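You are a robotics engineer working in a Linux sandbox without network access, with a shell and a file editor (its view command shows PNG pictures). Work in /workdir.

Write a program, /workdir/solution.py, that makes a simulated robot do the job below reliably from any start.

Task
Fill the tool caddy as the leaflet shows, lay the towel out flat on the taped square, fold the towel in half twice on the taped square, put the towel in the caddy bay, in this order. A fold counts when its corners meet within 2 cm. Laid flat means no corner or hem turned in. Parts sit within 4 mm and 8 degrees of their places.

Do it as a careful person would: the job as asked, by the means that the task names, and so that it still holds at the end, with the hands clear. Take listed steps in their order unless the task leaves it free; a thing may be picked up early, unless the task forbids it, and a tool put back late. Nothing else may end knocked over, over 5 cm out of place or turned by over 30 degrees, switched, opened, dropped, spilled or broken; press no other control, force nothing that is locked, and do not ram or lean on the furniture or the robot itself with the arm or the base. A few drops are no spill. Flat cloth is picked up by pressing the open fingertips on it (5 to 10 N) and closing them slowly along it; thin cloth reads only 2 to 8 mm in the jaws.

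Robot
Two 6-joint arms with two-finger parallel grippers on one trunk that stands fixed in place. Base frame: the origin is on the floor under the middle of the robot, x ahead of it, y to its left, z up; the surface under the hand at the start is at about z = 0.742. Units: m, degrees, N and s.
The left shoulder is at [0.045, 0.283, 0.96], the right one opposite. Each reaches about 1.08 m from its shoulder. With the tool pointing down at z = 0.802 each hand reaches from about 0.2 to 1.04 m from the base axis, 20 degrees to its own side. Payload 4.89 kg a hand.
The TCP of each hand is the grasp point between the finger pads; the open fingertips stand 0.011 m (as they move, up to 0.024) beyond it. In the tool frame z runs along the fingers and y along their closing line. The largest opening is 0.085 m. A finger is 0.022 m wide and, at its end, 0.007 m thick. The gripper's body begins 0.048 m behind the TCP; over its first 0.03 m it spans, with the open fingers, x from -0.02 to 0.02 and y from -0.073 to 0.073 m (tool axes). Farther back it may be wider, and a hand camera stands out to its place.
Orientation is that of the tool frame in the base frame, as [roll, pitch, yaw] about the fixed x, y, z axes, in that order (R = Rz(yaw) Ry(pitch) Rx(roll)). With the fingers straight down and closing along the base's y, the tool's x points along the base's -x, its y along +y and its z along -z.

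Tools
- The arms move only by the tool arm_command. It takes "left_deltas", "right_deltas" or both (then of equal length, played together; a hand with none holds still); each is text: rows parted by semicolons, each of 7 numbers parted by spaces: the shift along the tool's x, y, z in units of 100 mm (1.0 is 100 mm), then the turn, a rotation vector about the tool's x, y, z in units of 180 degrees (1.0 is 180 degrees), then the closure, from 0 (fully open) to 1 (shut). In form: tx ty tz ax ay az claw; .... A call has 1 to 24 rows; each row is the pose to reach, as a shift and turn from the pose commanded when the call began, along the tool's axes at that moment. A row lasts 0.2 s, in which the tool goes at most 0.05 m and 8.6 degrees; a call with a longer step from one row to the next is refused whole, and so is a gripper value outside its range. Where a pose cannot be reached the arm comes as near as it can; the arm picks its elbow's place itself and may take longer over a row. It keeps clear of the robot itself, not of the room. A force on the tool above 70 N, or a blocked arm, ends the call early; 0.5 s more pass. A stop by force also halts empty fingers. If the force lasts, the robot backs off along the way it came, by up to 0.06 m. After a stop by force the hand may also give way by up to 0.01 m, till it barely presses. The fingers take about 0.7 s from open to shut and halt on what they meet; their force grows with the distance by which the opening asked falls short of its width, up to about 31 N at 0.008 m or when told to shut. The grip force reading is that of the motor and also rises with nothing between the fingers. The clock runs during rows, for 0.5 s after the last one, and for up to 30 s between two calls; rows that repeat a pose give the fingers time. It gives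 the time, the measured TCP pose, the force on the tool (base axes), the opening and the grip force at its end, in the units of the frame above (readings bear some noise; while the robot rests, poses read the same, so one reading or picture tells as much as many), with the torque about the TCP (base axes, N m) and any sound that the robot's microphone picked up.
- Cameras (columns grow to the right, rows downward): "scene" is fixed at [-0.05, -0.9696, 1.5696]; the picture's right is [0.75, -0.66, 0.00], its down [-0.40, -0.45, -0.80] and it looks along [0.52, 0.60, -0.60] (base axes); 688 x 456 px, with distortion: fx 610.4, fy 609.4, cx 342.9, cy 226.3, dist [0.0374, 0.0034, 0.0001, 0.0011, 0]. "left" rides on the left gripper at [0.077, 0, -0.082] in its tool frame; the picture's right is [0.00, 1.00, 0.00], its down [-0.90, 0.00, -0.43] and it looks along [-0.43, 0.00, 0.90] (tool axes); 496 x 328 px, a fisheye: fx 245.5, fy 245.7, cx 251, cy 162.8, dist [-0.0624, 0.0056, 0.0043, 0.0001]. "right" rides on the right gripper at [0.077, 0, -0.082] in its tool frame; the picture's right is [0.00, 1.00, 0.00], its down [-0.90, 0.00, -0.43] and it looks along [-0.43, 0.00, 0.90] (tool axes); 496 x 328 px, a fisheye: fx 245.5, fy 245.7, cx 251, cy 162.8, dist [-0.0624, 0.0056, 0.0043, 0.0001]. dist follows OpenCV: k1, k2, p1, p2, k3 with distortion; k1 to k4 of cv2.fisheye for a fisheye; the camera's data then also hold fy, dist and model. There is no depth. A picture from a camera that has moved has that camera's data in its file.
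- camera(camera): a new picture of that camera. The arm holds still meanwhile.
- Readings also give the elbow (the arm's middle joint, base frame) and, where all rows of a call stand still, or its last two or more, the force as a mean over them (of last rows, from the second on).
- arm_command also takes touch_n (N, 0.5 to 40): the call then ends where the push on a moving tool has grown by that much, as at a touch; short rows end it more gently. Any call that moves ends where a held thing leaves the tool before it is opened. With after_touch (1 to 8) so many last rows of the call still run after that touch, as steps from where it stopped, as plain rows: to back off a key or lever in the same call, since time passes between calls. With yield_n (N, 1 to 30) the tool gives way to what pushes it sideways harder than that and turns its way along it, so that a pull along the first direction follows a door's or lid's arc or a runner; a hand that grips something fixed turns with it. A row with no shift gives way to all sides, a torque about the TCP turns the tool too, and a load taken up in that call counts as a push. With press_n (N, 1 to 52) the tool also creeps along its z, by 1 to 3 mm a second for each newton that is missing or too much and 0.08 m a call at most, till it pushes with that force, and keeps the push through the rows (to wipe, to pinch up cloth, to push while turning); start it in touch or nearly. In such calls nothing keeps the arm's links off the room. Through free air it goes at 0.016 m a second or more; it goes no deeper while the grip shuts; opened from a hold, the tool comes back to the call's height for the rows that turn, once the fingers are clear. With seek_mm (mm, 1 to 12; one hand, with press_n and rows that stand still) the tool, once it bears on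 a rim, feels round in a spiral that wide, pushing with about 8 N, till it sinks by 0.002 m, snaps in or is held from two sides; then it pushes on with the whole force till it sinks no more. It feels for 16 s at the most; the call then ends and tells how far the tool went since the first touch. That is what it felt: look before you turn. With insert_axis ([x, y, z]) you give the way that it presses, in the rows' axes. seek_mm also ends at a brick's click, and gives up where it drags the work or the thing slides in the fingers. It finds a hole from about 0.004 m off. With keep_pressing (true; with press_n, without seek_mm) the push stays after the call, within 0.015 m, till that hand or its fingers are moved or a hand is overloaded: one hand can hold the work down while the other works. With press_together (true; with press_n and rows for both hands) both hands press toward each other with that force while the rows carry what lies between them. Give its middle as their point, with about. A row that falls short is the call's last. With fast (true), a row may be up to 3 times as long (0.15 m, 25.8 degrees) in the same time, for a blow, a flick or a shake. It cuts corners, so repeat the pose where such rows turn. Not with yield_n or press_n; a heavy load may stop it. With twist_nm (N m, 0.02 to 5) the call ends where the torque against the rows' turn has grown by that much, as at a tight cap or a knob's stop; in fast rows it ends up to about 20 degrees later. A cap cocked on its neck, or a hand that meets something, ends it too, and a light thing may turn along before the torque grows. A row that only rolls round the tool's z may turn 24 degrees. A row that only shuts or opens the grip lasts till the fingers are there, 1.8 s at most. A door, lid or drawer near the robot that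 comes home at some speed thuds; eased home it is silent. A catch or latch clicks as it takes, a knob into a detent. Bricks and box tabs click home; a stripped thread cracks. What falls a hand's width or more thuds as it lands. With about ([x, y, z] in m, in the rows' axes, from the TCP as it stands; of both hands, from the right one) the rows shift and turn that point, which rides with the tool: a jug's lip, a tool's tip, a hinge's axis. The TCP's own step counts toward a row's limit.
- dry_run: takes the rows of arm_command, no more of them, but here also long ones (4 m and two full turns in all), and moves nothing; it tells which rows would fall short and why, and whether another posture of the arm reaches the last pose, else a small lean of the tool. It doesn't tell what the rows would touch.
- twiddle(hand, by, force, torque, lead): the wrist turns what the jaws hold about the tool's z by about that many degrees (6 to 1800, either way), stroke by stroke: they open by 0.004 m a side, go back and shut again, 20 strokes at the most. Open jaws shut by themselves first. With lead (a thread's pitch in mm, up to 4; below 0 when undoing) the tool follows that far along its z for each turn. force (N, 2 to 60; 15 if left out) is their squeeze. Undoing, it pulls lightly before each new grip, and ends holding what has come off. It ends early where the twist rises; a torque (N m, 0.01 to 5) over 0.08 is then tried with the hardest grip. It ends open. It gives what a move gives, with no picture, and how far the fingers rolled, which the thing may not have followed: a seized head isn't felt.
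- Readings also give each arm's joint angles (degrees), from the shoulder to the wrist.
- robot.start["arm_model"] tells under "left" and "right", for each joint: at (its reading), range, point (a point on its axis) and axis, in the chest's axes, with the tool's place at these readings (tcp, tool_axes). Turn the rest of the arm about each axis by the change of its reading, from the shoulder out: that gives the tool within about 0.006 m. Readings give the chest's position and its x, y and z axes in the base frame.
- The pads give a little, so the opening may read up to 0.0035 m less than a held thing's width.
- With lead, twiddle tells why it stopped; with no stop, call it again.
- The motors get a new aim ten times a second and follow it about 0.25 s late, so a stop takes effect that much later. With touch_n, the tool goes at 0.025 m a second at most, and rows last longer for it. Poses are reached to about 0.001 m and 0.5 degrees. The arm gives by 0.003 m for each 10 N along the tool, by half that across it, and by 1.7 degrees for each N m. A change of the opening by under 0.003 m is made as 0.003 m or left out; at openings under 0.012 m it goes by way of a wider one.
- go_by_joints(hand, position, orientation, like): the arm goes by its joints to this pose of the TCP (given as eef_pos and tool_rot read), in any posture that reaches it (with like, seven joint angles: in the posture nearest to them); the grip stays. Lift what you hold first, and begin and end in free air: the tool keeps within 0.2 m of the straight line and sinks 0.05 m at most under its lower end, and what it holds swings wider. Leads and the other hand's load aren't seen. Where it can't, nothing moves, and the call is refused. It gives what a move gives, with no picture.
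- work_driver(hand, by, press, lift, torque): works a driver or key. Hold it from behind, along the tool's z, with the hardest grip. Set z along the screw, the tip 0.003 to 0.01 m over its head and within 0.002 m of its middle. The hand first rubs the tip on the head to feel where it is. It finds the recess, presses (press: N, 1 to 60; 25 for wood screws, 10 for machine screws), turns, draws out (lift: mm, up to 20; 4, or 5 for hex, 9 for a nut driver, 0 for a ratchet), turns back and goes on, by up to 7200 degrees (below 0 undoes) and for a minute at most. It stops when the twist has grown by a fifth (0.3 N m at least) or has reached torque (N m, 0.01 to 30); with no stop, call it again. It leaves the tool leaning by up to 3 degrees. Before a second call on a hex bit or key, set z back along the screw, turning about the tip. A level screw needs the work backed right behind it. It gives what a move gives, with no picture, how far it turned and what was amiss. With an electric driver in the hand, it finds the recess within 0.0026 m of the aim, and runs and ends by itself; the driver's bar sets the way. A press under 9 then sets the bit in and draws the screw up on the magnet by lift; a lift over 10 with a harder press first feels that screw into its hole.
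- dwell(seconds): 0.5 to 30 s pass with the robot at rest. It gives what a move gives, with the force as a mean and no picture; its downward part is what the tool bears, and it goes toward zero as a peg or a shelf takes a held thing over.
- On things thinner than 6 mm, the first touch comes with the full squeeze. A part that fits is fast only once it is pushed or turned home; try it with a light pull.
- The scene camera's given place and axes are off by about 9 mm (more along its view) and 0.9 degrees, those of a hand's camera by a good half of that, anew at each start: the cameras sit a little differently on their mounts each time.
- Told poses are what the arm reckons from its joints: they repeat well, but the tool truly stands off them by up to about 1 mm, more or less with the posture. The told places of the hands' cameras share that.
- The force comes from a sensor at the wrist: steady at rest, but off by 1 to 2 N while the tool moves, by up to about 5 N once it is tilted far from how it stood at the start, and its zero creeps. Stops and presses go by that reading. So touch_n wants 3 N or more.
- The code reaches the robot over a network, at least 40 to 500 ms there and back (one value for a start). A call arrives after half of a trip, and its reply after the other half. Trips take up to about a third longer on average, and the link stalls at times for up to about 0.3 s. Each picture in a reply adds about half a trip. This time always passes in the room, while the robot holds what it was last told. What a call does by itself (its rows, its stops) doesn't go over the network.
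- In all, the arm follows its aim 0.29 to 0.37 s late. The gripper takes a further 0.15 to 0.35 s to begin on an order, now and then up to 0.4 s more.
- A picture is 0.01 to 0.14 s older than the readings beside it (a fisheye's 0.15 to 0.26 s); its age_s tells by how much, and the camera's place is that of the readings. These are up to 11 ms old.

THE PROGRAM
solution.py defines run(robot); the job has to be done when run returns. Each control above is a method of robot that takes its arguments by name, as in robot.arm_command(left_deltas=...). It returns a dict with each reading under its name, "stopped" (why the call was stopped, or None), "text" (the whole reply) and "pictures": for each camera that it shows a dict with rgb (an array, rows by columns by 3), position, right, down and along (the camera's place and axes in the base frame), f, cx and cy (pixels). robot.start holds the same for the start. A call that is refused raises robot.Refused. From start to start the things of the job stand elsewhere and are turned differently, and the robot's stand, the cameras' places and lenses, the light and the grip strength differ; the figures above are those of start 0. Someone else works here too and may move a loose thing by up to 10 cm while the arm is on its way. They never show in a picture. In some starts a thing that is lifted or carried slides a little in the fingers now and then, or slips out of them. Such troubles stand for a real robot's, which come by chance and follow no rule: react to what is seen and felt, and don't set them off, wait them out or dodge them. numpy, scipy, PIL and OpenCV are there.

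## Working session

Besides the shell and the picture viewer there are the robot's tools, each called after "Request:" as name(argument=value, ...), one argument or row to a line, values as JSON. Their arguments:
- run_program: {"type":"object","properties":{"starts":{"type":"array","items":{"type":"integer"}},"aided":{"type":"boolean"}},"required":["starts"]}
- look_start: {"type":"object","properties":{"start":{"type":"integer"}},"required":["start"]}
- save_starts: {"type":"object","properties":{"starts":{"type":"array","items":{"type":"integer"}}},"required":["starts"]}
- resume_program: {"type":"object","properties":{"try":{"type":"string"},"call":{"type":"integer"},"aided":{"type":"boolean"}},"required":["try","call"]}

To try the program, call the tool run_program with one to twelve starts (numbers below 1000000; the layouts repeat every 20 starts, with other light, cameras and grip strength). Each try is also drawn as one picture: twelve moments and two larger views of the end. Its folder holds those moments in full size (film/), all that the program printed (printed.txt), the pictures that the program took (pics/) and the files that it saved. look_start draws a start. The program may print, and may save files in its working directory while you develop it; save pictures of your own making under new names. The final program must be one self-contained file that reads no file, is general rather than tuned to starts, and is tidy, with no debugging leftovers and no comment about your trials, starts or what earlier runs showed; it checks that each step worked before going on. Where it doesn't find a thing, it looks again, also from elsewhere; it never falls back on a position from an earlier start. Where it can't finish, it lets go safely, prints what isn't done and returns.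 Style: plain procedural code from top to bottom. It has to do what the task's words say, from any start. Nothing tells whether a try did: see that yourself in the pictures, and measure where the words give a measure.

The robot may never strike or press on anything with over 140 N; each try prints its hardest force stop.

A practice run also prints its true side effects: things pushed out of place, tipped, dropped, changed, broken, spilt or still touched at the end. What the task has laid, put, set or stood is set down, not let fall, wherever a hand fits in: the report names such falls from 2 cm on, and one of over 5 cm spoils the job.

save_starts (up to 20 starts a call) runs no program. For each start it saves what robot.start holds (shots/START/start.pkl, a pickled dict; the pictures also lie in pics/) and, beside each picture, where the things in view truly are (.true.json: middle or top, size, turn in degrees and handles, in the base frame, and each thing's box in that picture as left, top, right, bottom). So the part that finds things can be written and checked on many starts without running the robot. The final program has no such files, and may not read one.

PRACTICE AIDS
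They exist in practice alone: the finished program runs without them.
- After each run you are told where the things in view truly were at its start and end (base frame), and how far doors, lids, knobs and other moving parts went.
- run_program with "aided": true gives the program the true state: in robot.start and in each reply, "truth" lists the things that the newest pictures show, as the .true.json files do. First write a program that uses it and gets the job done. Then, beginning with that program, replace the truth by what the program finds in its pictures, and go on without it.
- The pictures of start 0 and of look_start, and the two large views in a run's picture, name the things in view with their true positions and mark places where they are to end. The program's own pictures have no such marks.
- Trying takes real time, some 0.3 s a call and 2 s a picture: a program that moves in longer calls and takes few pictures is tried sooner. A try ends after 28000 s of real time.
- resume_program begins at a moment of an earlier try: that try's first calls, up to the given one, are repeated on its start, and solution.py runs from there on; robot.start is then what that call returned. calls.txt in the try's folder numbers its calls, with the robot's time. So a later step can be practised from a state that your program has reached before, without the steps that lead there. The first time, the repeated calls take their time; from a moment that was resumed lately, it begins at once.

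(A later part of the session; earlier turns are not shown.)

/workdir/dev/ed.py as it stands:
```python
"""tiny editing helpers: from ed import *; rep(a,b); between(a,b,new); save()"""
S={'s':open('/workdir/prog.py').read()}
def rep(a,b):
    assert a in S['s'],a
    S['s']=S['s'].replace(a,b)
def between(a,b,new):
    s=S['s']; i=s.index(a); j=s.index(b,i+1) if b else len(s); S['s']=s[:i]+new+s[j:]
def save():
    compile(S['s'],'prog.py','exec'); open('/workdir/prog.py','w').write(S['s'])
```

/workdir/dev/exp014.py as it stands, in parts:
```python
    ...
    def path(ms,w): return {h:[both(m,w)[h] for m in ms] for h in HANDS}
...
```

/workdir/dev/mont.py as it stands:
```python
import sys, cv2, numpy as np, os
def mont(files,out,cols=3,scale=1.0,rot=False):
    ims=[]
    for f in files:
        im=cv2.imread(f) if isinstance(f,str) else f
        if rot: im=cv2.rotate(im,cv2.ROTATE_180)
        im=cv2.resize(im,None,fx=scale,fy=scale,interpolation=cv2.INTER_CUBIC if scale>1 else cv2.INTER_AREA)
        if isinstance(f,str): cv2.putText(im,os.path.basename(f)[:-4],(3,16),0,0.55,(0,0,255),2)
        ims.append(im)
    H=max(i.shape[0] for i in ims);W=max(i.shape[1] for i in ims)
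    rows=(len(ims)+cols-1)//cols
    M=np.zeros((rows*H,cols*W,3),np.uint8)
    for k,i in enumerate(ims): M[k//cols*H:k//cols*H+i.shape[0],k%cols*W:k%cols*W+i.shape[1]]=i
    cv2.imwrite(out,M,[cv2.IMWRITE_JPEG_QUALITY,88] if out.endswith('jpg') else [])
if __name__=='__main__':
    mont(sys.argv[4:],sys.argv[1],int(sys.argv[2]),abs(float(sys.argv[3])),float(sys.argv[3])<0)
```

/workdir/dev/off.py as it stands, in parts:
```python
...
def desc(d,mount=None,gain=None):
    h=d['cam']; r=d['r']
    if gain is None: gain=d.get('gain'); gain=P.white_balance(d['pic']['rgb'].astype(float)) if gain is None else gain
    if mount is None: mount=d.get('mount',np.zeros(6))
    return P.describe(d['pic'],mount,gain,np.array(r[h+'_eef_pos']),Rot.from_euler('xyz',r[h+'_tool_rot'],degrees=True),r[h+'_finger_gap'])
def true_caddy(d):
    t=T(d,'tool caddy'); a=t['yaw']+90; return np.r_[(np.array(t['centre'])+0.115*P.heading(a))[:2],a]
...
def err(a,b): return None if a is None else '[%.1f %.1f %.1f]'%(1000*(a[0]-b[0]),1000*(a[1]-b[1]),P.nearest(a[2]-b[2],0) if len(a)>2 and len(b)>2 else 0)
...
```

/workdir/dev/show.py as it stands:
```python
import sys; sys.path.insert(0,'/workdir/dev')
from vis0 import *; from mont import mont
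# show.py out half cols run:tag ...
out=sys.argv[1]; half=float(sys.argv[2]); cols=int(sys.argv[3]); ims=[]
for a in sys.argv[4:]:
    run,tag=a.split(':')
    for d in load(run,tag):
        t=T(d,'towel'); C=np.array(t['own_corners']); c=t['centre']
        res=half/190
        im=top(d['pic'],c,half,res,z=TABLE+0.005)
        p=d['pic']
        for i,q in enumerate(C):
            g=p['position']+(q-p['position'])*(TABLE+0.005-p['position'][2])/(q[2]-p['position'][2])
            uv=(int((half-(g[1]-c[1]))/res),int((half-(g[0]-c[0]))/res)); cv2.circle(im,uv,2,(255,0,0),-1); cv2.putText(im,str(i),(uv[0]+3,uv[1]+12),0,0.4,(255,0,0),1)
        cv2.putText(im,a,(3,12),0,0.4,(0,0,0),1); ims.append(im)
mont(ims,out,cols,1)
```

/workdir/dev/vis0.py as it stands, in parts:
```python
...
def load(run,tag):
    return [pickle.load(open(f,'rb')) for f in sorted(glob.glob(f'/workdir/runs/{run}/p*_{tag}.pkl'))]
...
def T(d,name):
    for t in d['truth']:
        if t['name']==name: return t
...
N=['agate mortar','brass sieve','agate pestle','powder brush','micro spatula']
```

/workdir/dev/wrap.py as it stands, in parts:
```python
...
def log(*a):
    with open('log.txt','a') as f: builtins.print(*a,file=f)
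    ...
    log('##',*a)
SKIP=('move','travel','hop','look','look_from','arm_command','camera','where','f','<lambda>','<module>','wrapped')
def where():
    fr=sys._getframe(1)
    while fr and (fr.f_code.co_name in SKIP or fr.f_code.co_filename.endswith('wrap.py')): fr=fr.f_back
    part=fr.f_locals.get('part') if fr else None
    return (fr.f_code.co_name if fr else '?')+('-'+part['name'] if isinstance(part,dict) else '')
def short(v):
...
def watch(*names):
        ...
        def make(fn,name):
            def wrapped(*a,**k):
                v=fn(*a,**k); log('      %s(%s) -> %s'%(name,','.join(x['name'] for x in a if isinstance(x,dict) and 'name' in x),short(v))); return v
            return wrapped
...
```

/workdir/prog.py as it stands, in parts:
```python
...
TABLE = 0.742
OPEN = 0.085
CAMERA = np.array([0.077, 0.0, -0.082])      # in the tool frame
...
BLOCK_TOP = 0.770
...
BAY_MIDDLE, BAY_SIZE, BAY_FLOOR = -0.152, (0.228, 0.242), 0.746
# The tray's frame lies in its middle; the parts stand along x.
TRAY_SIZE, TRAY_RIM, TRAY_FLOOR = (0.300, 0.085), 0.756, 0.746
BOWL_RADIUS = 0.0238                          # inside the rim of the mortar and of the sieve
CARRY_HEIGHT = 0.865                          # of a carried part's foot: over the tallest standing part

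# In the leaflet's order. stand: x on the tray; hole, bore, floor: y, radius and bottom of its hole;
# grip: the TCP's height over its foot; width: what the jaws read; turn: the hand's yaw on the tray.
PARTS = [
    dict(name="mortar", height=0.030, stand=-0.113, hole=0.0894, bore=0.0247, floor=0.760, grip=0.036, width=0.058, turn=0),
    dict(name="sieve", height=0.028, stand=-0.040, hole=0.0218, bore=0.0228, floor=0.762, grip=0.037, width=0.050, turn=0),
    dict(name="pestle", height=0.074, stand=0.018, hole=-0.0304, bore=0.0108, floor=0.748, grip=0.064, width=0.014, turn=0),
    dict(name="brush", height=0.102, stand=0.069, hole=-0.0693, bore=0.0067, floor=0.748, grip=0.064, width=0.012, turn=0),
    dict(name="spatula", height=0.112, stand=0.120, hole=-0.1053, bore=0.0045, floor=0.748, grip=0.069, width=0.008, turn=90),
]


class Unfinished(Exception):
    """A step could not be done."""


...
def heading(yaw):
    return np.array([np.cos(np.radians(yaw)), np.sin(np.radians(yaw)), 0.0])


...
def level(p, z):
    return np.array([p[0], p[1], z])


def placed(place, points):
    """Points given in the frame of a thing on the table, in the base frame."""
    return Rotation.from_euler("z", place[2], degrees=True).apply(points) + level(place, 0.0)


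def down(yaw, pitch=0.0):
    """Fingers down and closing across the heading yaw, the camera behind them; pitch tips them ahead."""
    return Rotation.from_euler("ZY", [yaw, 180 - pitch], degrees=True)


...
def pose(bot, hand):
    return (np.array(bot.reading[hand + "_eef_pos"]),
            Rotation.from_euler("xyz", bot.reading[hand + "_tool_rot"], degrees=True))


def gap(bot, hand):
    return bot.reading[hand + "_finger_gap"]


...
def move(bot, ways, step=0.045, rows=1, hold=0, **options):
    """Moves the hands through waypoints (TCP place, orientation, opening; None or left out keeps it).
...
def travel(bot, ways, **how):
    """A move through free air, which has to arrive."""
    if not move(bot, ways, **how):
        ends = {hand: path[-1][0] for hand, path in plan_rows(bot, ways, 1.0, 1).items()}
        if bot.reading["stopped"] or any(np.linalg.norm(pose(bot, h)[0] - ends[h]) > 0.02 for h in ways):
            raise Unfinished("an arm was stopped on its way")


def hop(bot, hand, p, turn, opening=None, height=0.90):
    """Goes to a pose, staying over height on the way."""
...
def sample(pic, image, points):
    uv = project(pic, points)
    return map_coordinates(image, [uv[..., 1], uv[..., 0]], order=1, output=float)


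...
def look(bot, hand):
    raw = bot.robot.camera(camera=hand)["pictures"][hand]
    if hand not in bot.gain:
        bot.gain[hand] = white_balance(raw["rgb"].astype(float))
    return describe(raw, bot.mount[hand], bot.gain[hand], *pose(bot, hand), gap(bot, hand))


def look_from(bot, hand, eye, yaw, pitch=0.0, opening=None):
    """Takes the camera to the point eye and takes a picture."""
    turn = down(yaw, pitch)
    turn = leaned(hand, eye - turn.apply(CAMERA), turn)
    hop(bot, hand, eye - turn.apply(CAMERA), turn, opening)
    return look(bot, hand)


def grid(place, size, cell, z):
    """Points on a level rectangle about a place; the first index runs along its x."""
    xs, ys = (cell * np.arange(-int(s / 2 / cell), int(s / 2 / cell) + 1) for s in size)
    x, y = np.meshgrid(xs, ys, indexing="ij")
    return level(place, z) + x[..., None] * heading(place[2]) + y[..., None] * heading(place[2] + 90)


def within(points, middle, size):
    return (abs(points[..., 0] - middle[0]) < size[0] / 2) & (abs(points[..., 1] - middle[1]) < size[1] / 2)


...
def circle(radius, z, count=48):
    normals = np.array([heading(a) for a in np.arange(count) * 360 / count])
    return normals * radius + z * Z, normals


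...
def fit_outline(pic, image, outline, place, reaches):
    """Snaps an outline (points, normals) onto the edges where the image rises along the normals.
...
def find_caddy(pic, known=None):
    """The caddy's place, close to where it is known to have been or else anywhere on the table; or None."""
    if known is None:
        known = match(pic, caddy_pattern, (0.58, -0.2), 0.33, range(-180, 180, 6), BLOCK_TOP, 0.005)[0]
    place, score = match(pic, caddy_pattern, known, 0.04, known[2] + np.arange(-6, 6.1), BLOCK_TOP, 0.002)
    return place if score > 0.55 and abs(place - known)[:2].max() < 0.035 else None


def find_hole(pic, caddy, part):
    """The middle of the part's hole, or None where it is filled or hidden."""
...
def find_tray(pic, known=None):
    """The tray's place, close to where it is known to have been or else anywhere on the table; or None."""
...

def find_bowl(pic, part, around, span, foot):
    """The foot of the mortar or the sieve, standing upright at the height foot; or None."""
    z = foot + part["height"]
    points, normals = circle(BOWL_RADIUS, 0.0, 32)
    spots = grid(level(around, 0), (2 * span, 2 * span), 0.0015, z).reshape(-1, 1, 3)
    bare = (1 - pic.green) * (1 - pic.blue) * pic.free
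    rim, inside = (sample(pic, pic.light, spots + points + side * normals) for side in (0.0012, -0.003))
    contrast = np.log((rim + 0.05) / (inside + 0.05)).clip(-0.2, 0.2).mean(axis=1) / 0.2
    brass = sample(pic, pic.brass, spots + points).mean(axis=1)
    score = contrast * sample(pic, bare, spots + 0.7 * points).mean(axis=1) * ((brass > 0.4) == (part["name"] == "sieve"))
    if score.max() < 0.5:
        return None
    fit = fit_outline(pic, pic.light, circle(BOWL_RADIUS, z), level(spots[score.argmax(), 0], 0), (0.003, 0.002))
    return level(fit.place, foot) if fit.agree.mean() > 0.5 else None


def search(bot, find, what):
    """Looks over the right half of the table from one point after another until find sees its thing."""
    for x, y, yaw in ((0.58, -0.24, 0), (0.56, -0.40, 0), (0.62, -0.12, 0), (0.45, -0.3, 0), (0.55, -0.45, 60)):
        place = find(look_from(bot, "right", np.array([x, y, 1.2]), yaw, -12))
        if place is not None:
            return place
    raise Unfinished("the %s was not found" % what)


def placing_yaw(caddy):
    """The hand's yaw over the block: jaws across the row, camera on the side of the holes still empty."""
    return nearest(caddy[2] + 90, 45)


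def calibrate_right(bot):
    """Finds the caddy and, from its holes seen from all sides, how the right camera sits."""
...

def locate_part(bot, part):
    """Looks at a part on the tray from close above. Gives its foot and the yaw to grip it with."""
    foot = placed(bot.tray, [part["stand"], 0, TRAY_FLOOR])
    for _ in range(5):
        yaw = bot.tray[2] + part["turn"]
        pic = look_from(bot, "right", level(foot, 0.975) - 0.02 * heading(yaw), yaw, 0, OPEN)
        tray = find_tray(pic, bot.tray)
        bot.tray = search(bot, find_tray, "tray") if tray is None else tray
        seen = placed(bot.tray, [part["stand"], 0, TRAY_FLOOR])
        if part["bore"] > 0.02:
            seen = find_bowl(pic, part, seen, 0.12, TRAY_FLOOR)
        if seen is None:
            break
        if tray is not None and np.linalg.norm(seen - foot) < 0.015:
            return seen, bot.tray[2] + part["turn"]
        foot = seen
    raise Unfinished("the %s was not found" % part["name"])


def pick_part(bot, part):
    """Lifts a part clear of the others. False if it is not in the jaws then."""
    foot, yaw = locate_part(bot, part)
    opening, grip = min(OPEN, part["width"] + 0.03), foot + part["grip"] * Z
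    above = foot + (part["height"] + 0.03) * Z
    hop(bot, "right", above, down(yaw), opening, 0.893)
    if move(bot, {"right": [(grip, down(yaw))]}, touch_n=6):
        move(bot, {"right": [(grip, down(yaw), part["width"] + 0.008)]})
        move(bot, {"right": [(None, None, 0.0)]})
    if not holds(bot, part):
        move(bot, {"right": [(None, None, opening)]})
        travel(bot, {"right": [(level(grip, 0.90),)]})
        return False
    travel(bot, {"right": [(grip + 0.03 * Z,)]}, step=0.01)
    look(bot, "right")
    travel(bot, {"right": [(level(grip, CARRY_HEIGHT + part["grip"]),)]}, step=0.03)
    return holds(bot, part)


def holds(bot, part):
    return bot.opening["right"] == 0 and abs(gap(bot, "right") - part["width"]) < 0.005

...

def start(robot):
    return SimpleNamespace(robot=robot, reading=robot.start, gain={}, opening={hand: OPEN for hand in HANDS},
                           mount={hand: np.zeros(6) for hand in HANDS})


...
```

```bash
cd /workdir; python3 - <<'E'
import sys; sys.path.insert(0,'dev')
from ed import *
rep('(0.300, 0.085), 0.756, 0.746','(0.300, 0.085), 0.7545, 0.746')
between("# In the leaflet's order.","class Unfinished",'''# In the leaflet's order. stand: x on the tray; hole, bore, floor: y, radius and bottom of its hole;
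# grip: the TCP's height over its foot; width: what the jaws read; turn: the hand's yaw on the tray;
# colour: of a tall part's shaft (the two bowls have none).
PARTS = [SimpleNamespace(**dict(zip("name colour height stand hole bore floor grip width turn".split(), row))) for row in (
    ("mortar", None, 0.030, -0.113, 0.0894, 0.0247, 0.760, 0.036, 0.058, 0),
    ("sieve", None, 0.028, -0.040, 0.0218, 0.0228, 0.762, 0.037, 0.050, 0),
    ("pestle", "white", 0.074, 0.018, -0.0304, 0.0108, 0.748, 0.064, 0.014, 0),
    ("brush", "red", 0.102, 0.069, -0.0693, 0.0067, 0.748, 0.064, 0.012, 0),
    ("spatula", "yellow", 0.112, 0.120, -0.1053, 0.0045, 0.748, 0.069, 0.008, 90))]


''')
between("def find_bowl","def search",'''def find_bowl(pic, part, around, span, foot):
    """The foot of the mortar or the sieve, standing upright at the height foot; or None."""
    z = foot + part.height
    points, normals = circle(BOWL_RADIUS, 0.0, 32)
    bare = (1 - pic.green) * (1 - pic.blue) * pic.free
    spots = grid(level(around, 0), (2 * span, 2 * span), 0.0015, z).reshape(-1, 1, 3)
    spots = spots[sample(pic, bare * (pic.light < 0.75), spots + 0.7 * points[::4]).mean(axis=1) > 0.7]
    rim, inside = (sample(pic, pic.light, spots + points + side * normals) for side in (0.0012, -0.003))
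    score = np.log((rim + 0.05) / (inside + 0.05)).clip(-0.2, 0.2).mean(axis=1) / 0.2
    score *= (sample(pic, pic.brass, spots + points).mean(axis=1) > 0.3) == (part.name == "sieve")
    if not (score > 0.7).any():
        return None
    fit = fit_outline(pic, pic.light, circle(BOWL_RADIUS, z), level(spots[score.argmax(), 0], 0), (0.003, 0.002))
    return level(fit.place, foot) if fit.agree.mean() > 0.5 else None


def is_seated(pic, caddy, part):
    """Whether the picture shows the part upright in its hole."""
    foot = placed(caddy, [0, part.hole, part.floor])
    if part.colour is None:
        seen = find_bowl(pic, part, foot, 0.015, part.floor)
        return seen is not None and np.linalg.norm(seen - foot) < 0.007
    shafts = grid(level(foot, 0), (0.014, 0.014), 0.001, foot[2]).reshape(-1, 1, 3) + np.outer(np.arange(0.028, 0.056, 0.002), Z)
    return sample(pic, getattr(pic, part.colour), shafts).mean(axis=1).max() > 0.5


''')
between("def locate_part","def start(",'''def locate_part(bot, part):
    """Looks at a part from close above. Gives its foot and the yaw to grip it with."""
    foot = placed(bot.tray, [part.stand, 0, TRAY_FLOOR])
    for _ in range(6):
        yaw = bot.tray[2] + part.turn
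        pic = look_from(bot, "right", level(foot, 0.975) - 0.02 * heading(yaw), yaw, 0, OPEN)
        if part.colour is None:
            seen = find_bowl(pic, part, foot, 0.12, foot[2])
            if seen is None:
                seen = search(bot, lambda view: find_bowl(view, part, foot, 0.25, TRAY_FLOOR), part.name)
            raised = (within(relative(bot.tray, seen), (0, 0), TRAY_SIZE)
                      or within(relative(bot.caddy, seen), (BAY_MIDDLE, 0), BAY_SIZE))
            seen[2] = TRAY_FLOOR if raised else TABLE
        else:
            tray = find_tray(pic, bot.tray)
            bot.tray = search(bot, find_tray, "tray") if tray is None else tray
            seen = placed(bot.tray, [part.stand, 0, TRAY_FLOOR])
        if np.linalg.norm(seen - foot) < 0.012 and seen[2] == foot[2] and pose(bot, "right")[0][2] < 0.95:
            return seen, bot.tray[2] + part.turn
        foot = seen
    raise Unfinished("the %s was not found" % part.name)


def holds(bot, part):
    return bot.opening["right"] == 0 and abs(gap(bot, "right") - part.width) < 0.004


def carry_part(bot, part, way, **how):
    """Moves the right hand with a part in it. False if the part has slipped out."""
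    arrived = move(bot, {"right": way}, **how)
    if not arrived and holds(bot, part) and "left the tool" not in str(bot.reading["stopped"]):
        raise Unfinished("the hand with the %s was stopped on its way" % part.name)
    return arrived and holds(bot, part)


def let_go_of_part(bot, part):
    move(bot, {"right": [(None, None, part.width + 0.016)]})
    travel(bot, {"right": [(level(pose(bot, "right")[0], max(0.90, pose(bot, "right")[0][2])),)]}, step=0.03)


def pick_part(bot, part):
    """Lifts a part clear of the others. Gives where its foot is in the tool frame, or None if it isn't held."""
    foot, yaw = locate_part(bot, part)
    grip = foot + part.grip * Z
    hop(bot, "right", foot + (part.height + 0.03) * Z, down(yaw), min(OPEN, part.width + 0.03), 0.893)
    if move(bot, {"right": [(grip, down(yaw))]}, touch_n=6):
        move(bot, {"right": [(grip, down(yaw), part.width + 0.008)]})
        move(bot, {"right": [(None, None, 0.0)]})
    tcp, turn = pose(bot, "right")
    if (holds(bot, part) and carry_part(bot, part, [(tcp + 0.03 * Z,)], step=0.01)
            and carry_part(bot, part, [(level(tcp, CARRY_HEIGHT + part.grip),)], step=0.03)):
        return turn.inv().apply(foot - tcp) * [1, 0, 1]
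    let_go_of_part(bot, part)
    return None


def locate_hole(bot, part):
    """Looks at the part's hole from close above, past the part in the jaws. None if that has slipped out."""
    for back in (0.015, 0.0, 0.03, 0.015):
        turn = down(placing_yaw(bot.caddy))
        tcp = placed(bot.caddy, [0, part.hole, CARRY_HEIGHT + part.grip]) - turn.apply((CAMERA[0] - back) * X)
        if not carry_part(bot, part, [(tcp, turn)]):
            return None
        pic = look(bot, "right")
        caddy = find_caddy(pic, bot.caddy)
        bot.caddy = search(bot, find_caddy, "caddy") if caddy is None else caddy
        hole = None if caddy is None else find_hole(pic, caddy, part)
        if hole is not None:
            return hole
    raise Unfinished("the hole for the %s was not found" % part.name)


def insert_part(bot, part, foot):
    """Lowers the held part to the bottom of its hole, feeling for the hole if it meets the rim."""
    def depth():
        return BLOCK_TOP - pose(bot, "right")[0][2] + foot[2]

    for _ in range(4):
        hole = locate_hole(bot, part)
        turn = down(placing_yaw(bot.caddy))
        at_rim = None if hole is None else hole - turn.apply(foot)
        if hole is None or not carry_part(bot, part, [(level(at_rim, CARRY_HEIGHT + part.grip), turn),
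                                                      (at_rim + 0.022 * Z,)], step=0.03):
            return False
        if move(bot, {"right": [(at_rim + 0.003 * Z, turn)]}, touch_n=4):
            move(bot, {"right": [(at_rim + (part.floor - BLOCK_TOP - 0.005) * Z, turn)]}, step=0.002, touch_n=4)
        if depth() < BLOCK_TOP - part.floor - 0.002:
            move(bot, {"right": [()]}, rows=10, press_n=5)
        if depth() < 0.005:
            move(bot, {"right": [()]}, rows=3, press_n=8, seek_mm=4)
        if depth() > 0.005:
            return True
        if not carry_part(bot, part, [(level(pose(bot, "right")[0], CARRY_HEIGHT + part.grip),)], step=0.02):
            return False
    raise Unfinished("the %s would not go into its hole" % part.name)


def square_blade(bot, part):
    """Pinches the seated spatula's flat blade, which turns it along the row."""
    tcp, turn = pose(bot, "right")
    move(bot, {"right": [(None, None, 0.022)]})
    travel(bot, {"right": [(tcp + (part.height - part.grip + 0.006) * Z, turn)]}, step=0.02)
    move(bot, {"right": [(None, None, 0.0)]}, rows=8, hold=3)


def check_seat(bot, part):
    for back in (0.06, 0.04, 0.08):
        yaw = placing_yaw(bot.caddy)
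        pic = look_from(bot, "right", placed(bot.caddy, [0, part.hole, 0.98]) - back * heading(yaw), yaw, 0, OPEN)
        caddy = find_caddy(pic, bot.caddy)
        bot.caddy = search(bot, find_caddy, "caddy") if caddy is None else caddy
        if is_seated(pic, bot.caddy, part):
            return True
    return False


def seat_part(bot, part):
    for _ in range(5):
        foot = pick_part(bot, part)
        if foot is None:
            continue
        inserted = insert_part(bot, part, foot)
        if inserted and part.name == "spatula":
            square_blade(bot, part)
        let_go_of_part(bot, part)
        if inserted and check_seat(bot, part):
            return
    raise Unfinished("the %s could not be put in its place" % part.name)


def fill_caddy(bot):
    calibrate_right(bot)
    bot.tray = search(bot, find_tray, "tray")
    for part in PARTS:
        seat_part(bot, part)


''')
rep('''def down(yaw''','''def relative(place, points):
    """Points in the base frame, in the frame of a thing on the table."""
    return Rotation.from_euler("z", -place[2], degrees=True).apply(points - level(place, 0.0))


def down(yaw''')
import re
S['s']=re.sub(r'part\["(\w+)"\]',r'part.\1',S['s'])
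save()
s=open('dev/wrap.py').read()
s=s.replace("('-'+part['name'] if isinstance(part,dict) else '')","('-'+part.name if hasattr(part,'name') else '')").replace("x['name'] for x in a if isinstance(x,dict) and 'name' in x","x.name for x in a if hasattr(x,'name')").replace("'wrapped')","'wrapped','carry_part')")
open('dev/wrap.py','w').write(s)
E
python3 - <<'E'
import sys; sys.path.insert(0,'dev')
from off import *
for run in sorted(glob.glob('runs/016_*')):
    run=run[5:]; o=[]
    for k,part in enumerate(P.PARTS):
        A=load(run,'locate_part-'+part.name); B=load(run,'place_part-'+part.name)
        if k<2 and A:
            t=T(A[0],N[k])['centre']; t0=time.time(); o.append(err(P.find_bowl(desc(A[0]),part,t,0.12,0.746),t[:2]))
            s=load(run,'search')[-1]; o.append(err(P.find_bowl(desc(s),part,t,0.25,0.746),t[:2]))
        if B and T(B[-1],'tool caddy'):
            p=desc(B[-1]); c=P.find_caddy(p,true_caddy(B[-1])); h=load(run,'locate_hole-'+part.name)[0]
            o.append('%d%d'%(P.is_seated(p,c,part),P.is_seated(desc(h),true_caddy(h),part)))
    print(run[-2:],*o)
E
```

```text
20 [0.1 -0.4 0.0] [-0.2 -1.8 0.0] 10 [-0.0 -0.3 0.0] [0.0 -2.2 0.0] 00 10 10 10
23 [-0.4 -0.7 0.0] None 10 [-0.7 -0.6 0.0] [-1.8 -0.3 0.0] 10 10 10 10
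24 [-1.1 -0.6 0.0] [-1.3 -3.7 0.0] 10 [-1.2 -0.5 0.0] [-1.2 -3.6 0.0] 10 10 10 10
26 [-0.4 -0.3 0.0] [-0.7 -1.2 0.0] 10 [-0.2 -0.4 0.0] [-0.9 -0.3 0.0] 10 10 10 10
27 [-1.8 -0.4 0.0] [-3.3 -3.4 0.0] 10 [-0.9 0.9 0.0] [-2.7 -2.6 0.0] 10 10 10 10
28 [-1.5 1.0 0.0] [-1.9 -1.7 0.0] 10 [-1.7 0.4 0.0] [-1.7 -2.6 0.0] 10 10 10 10
29 [-1.5 -0.6 0.0] None 10 [-1.5 -0.7 0.0] [-5.0 -5.0 0.0] 10 10 10 10
30 [0.3 -0.3 0.0] [-2.6 -2.7 0.0]
31 [-1.2 0.7 0.0] [-3.7 -0.2 0.0] 10 [-1.3 1.1 0.0] [-3.0 -0.7 0.0] 10 10 10 10
33 [-1.0 0.3 0.0] [-2.6 -1.5 0.0] [-1.4 -0.1 0.0] [-2.2 -2.9 0.0] 10 10 10 10
36 [-1.0 -0.6 0.0] [-1.7 -2.3 0.0] [-0.7 0.5 0.0] [-1.3 -2.4 0.0] 10 10 10 10
38 [-0.1 -0.2 0.0] [-0.3 0.4 0.0] 10 [0.2 -0.2 0.0] [-0.1 -0.1 0.0] 10 10 10 10
```

```bash
cd /workdir; rm -f v/a.png; python3 dev/show.py v/a.png 0.17 4 011_start61:fold1 011_start121:fold1 011_start201:fold1 011_start101:fold1 011_start61:held2 011_start161:held2 011_start201:held2 011_start41:held2 011_start61:fold2 011_start161:fold2 011_start201:fold2 011_start41:fold2
```

```text
(no output)
```

View /workdir/v/a.png

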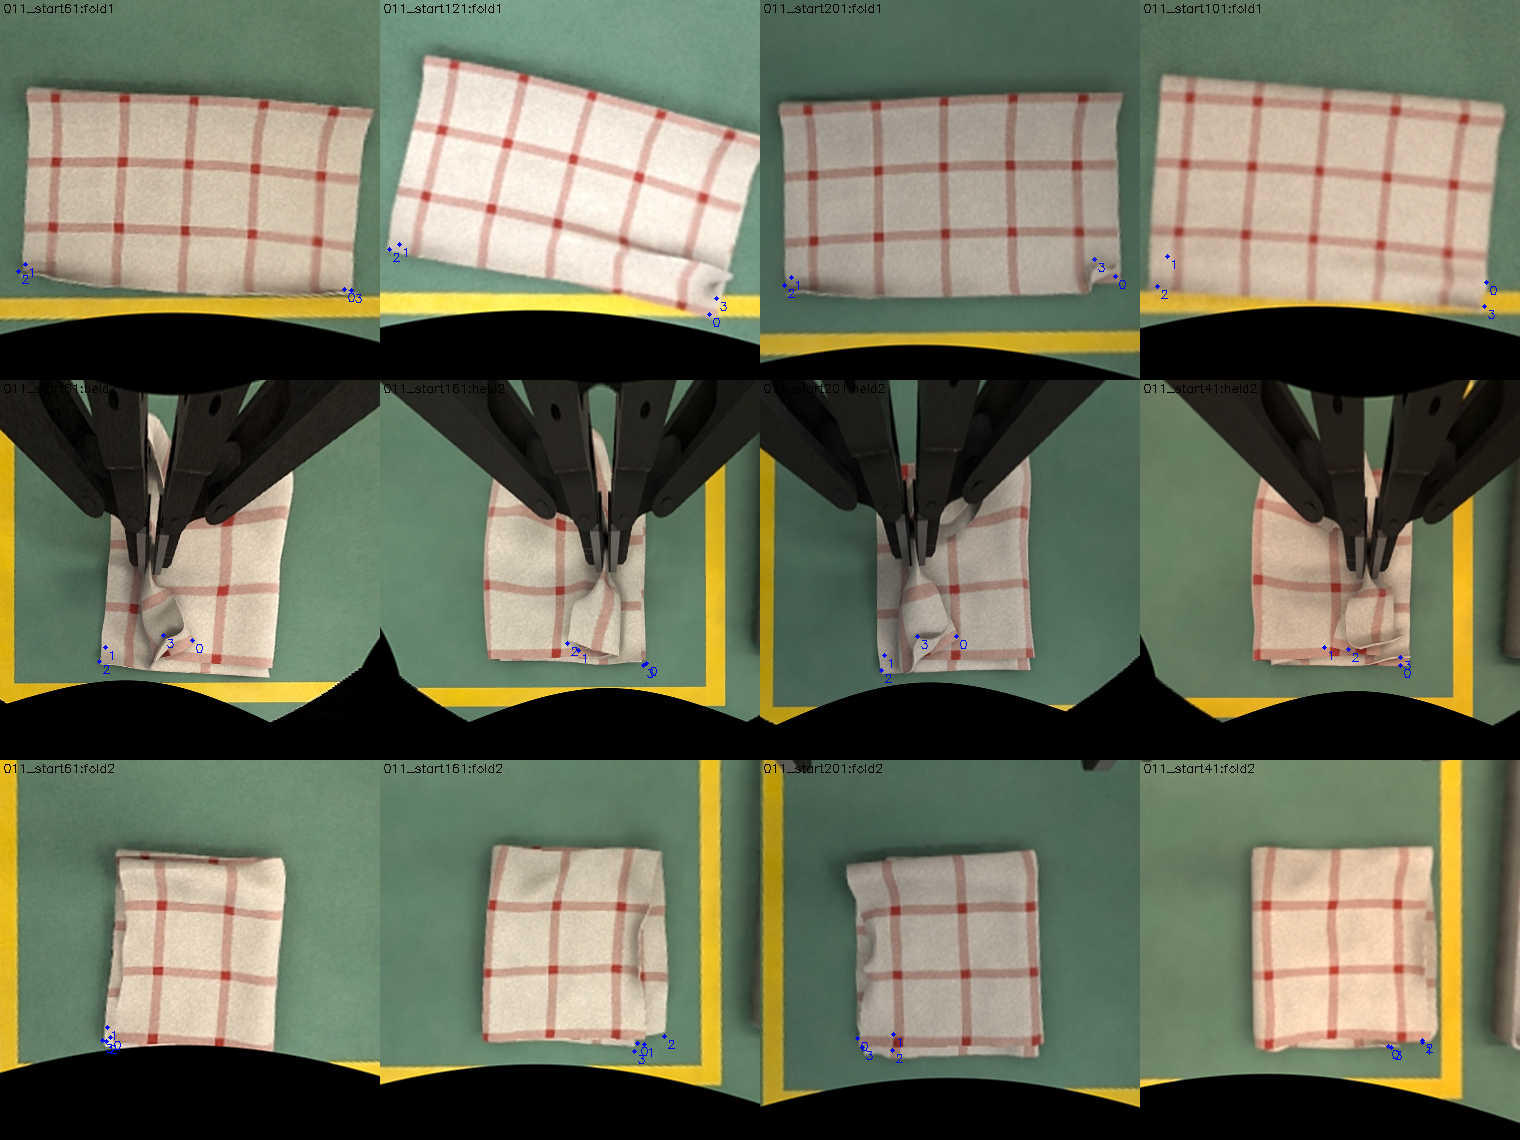

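```bash
cd /workdir; ls runs/004_start5/*.pkl runs/005_start5/*.pkl | head -20; cat dev/exp014.py | sed -n 1,200p | grep -n "PAR\|pinch6\|tilt" | head -20
```

```text
runs/004_start5/p001_left_touch.pkl
runs/004_start5/p002_left_pinched.pkl
runs/004_start5/p003_left_lifted.pkl
runs/004_start5/p004_left_released.pkl
runs/004_start5/p005_left_touch.pkl
runs/004_start5/p006_left_pinched.pkl
runs/004_start5/p007_left_lifted.pkl
runs/004_start5/p008_left_released.pkl
runs/005_start5/p001_right_dragged.pkl
runs/005_start5/p002_left_dragged.pkl
runs/005_start5/p003_left_look.pkl
3:#  lay: bite roll pat| fold1: inset bite roll h tilt pat | fold2: bite roll h tilt pat | carry: mode bite roll
4:PAR=[(0.025,4,0, 0.02,0.016,4,0.008,0,0,  0.018,5,0.012,0,0,'far',0.03,8),
17:    begin(robot); k=ticket('e'); P=PAR[k]; res(k,P)
18:    bite,roll0,pat0,inset,bite1,roll1,h1,tilt1,pat1,bite2,roll2,h2,tilt2,pat2,cmode,bite3,roll3=P
29:            r=pinch6(T,bite,bite+0.014,7,roll,z0=z0)
40:            at=lambda h,z,g:(lambda p:tip(p,tilt_reach(h,p,down(Y0[h]),0.81),g))((P0[h]+U[h]*bite*0.3)*[1,1,0]+Z*(z0+z))
73:            R=Rot.from_rotvec(-ey*tilt1*q,degrees=True)*down(T[h][2]); R=lean(h,p-0.024*R.apply(Z),R,0.805)
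84:        R=Rot.from_rotvec(-ex*tilt2*q,degrees=True)*down(a0)
```

```bash
cd /workdir && ls && wc -l prog.py dev/*.py
```

```text
__pycache__
dev
pics
prog.py
runs
shots
solution.py
start0
v
  613 prog.py
   44 dev/ba.py
   19 dev/cal.py
    9 dev/ed.py
   88 dev/exp008.py
   92 dev/exp011.py
   99 dev/exp014.py
   12 dev/jaws.py
  168 dev/lib0.py
   16 dev/mont.py
    9 dev/moves.py
   19 dev/off.py
   16 dev/show.py
    9 dev/sum1.py
   27 dev/vis0.py
   63 dev/wrap.py
 1303 total
```

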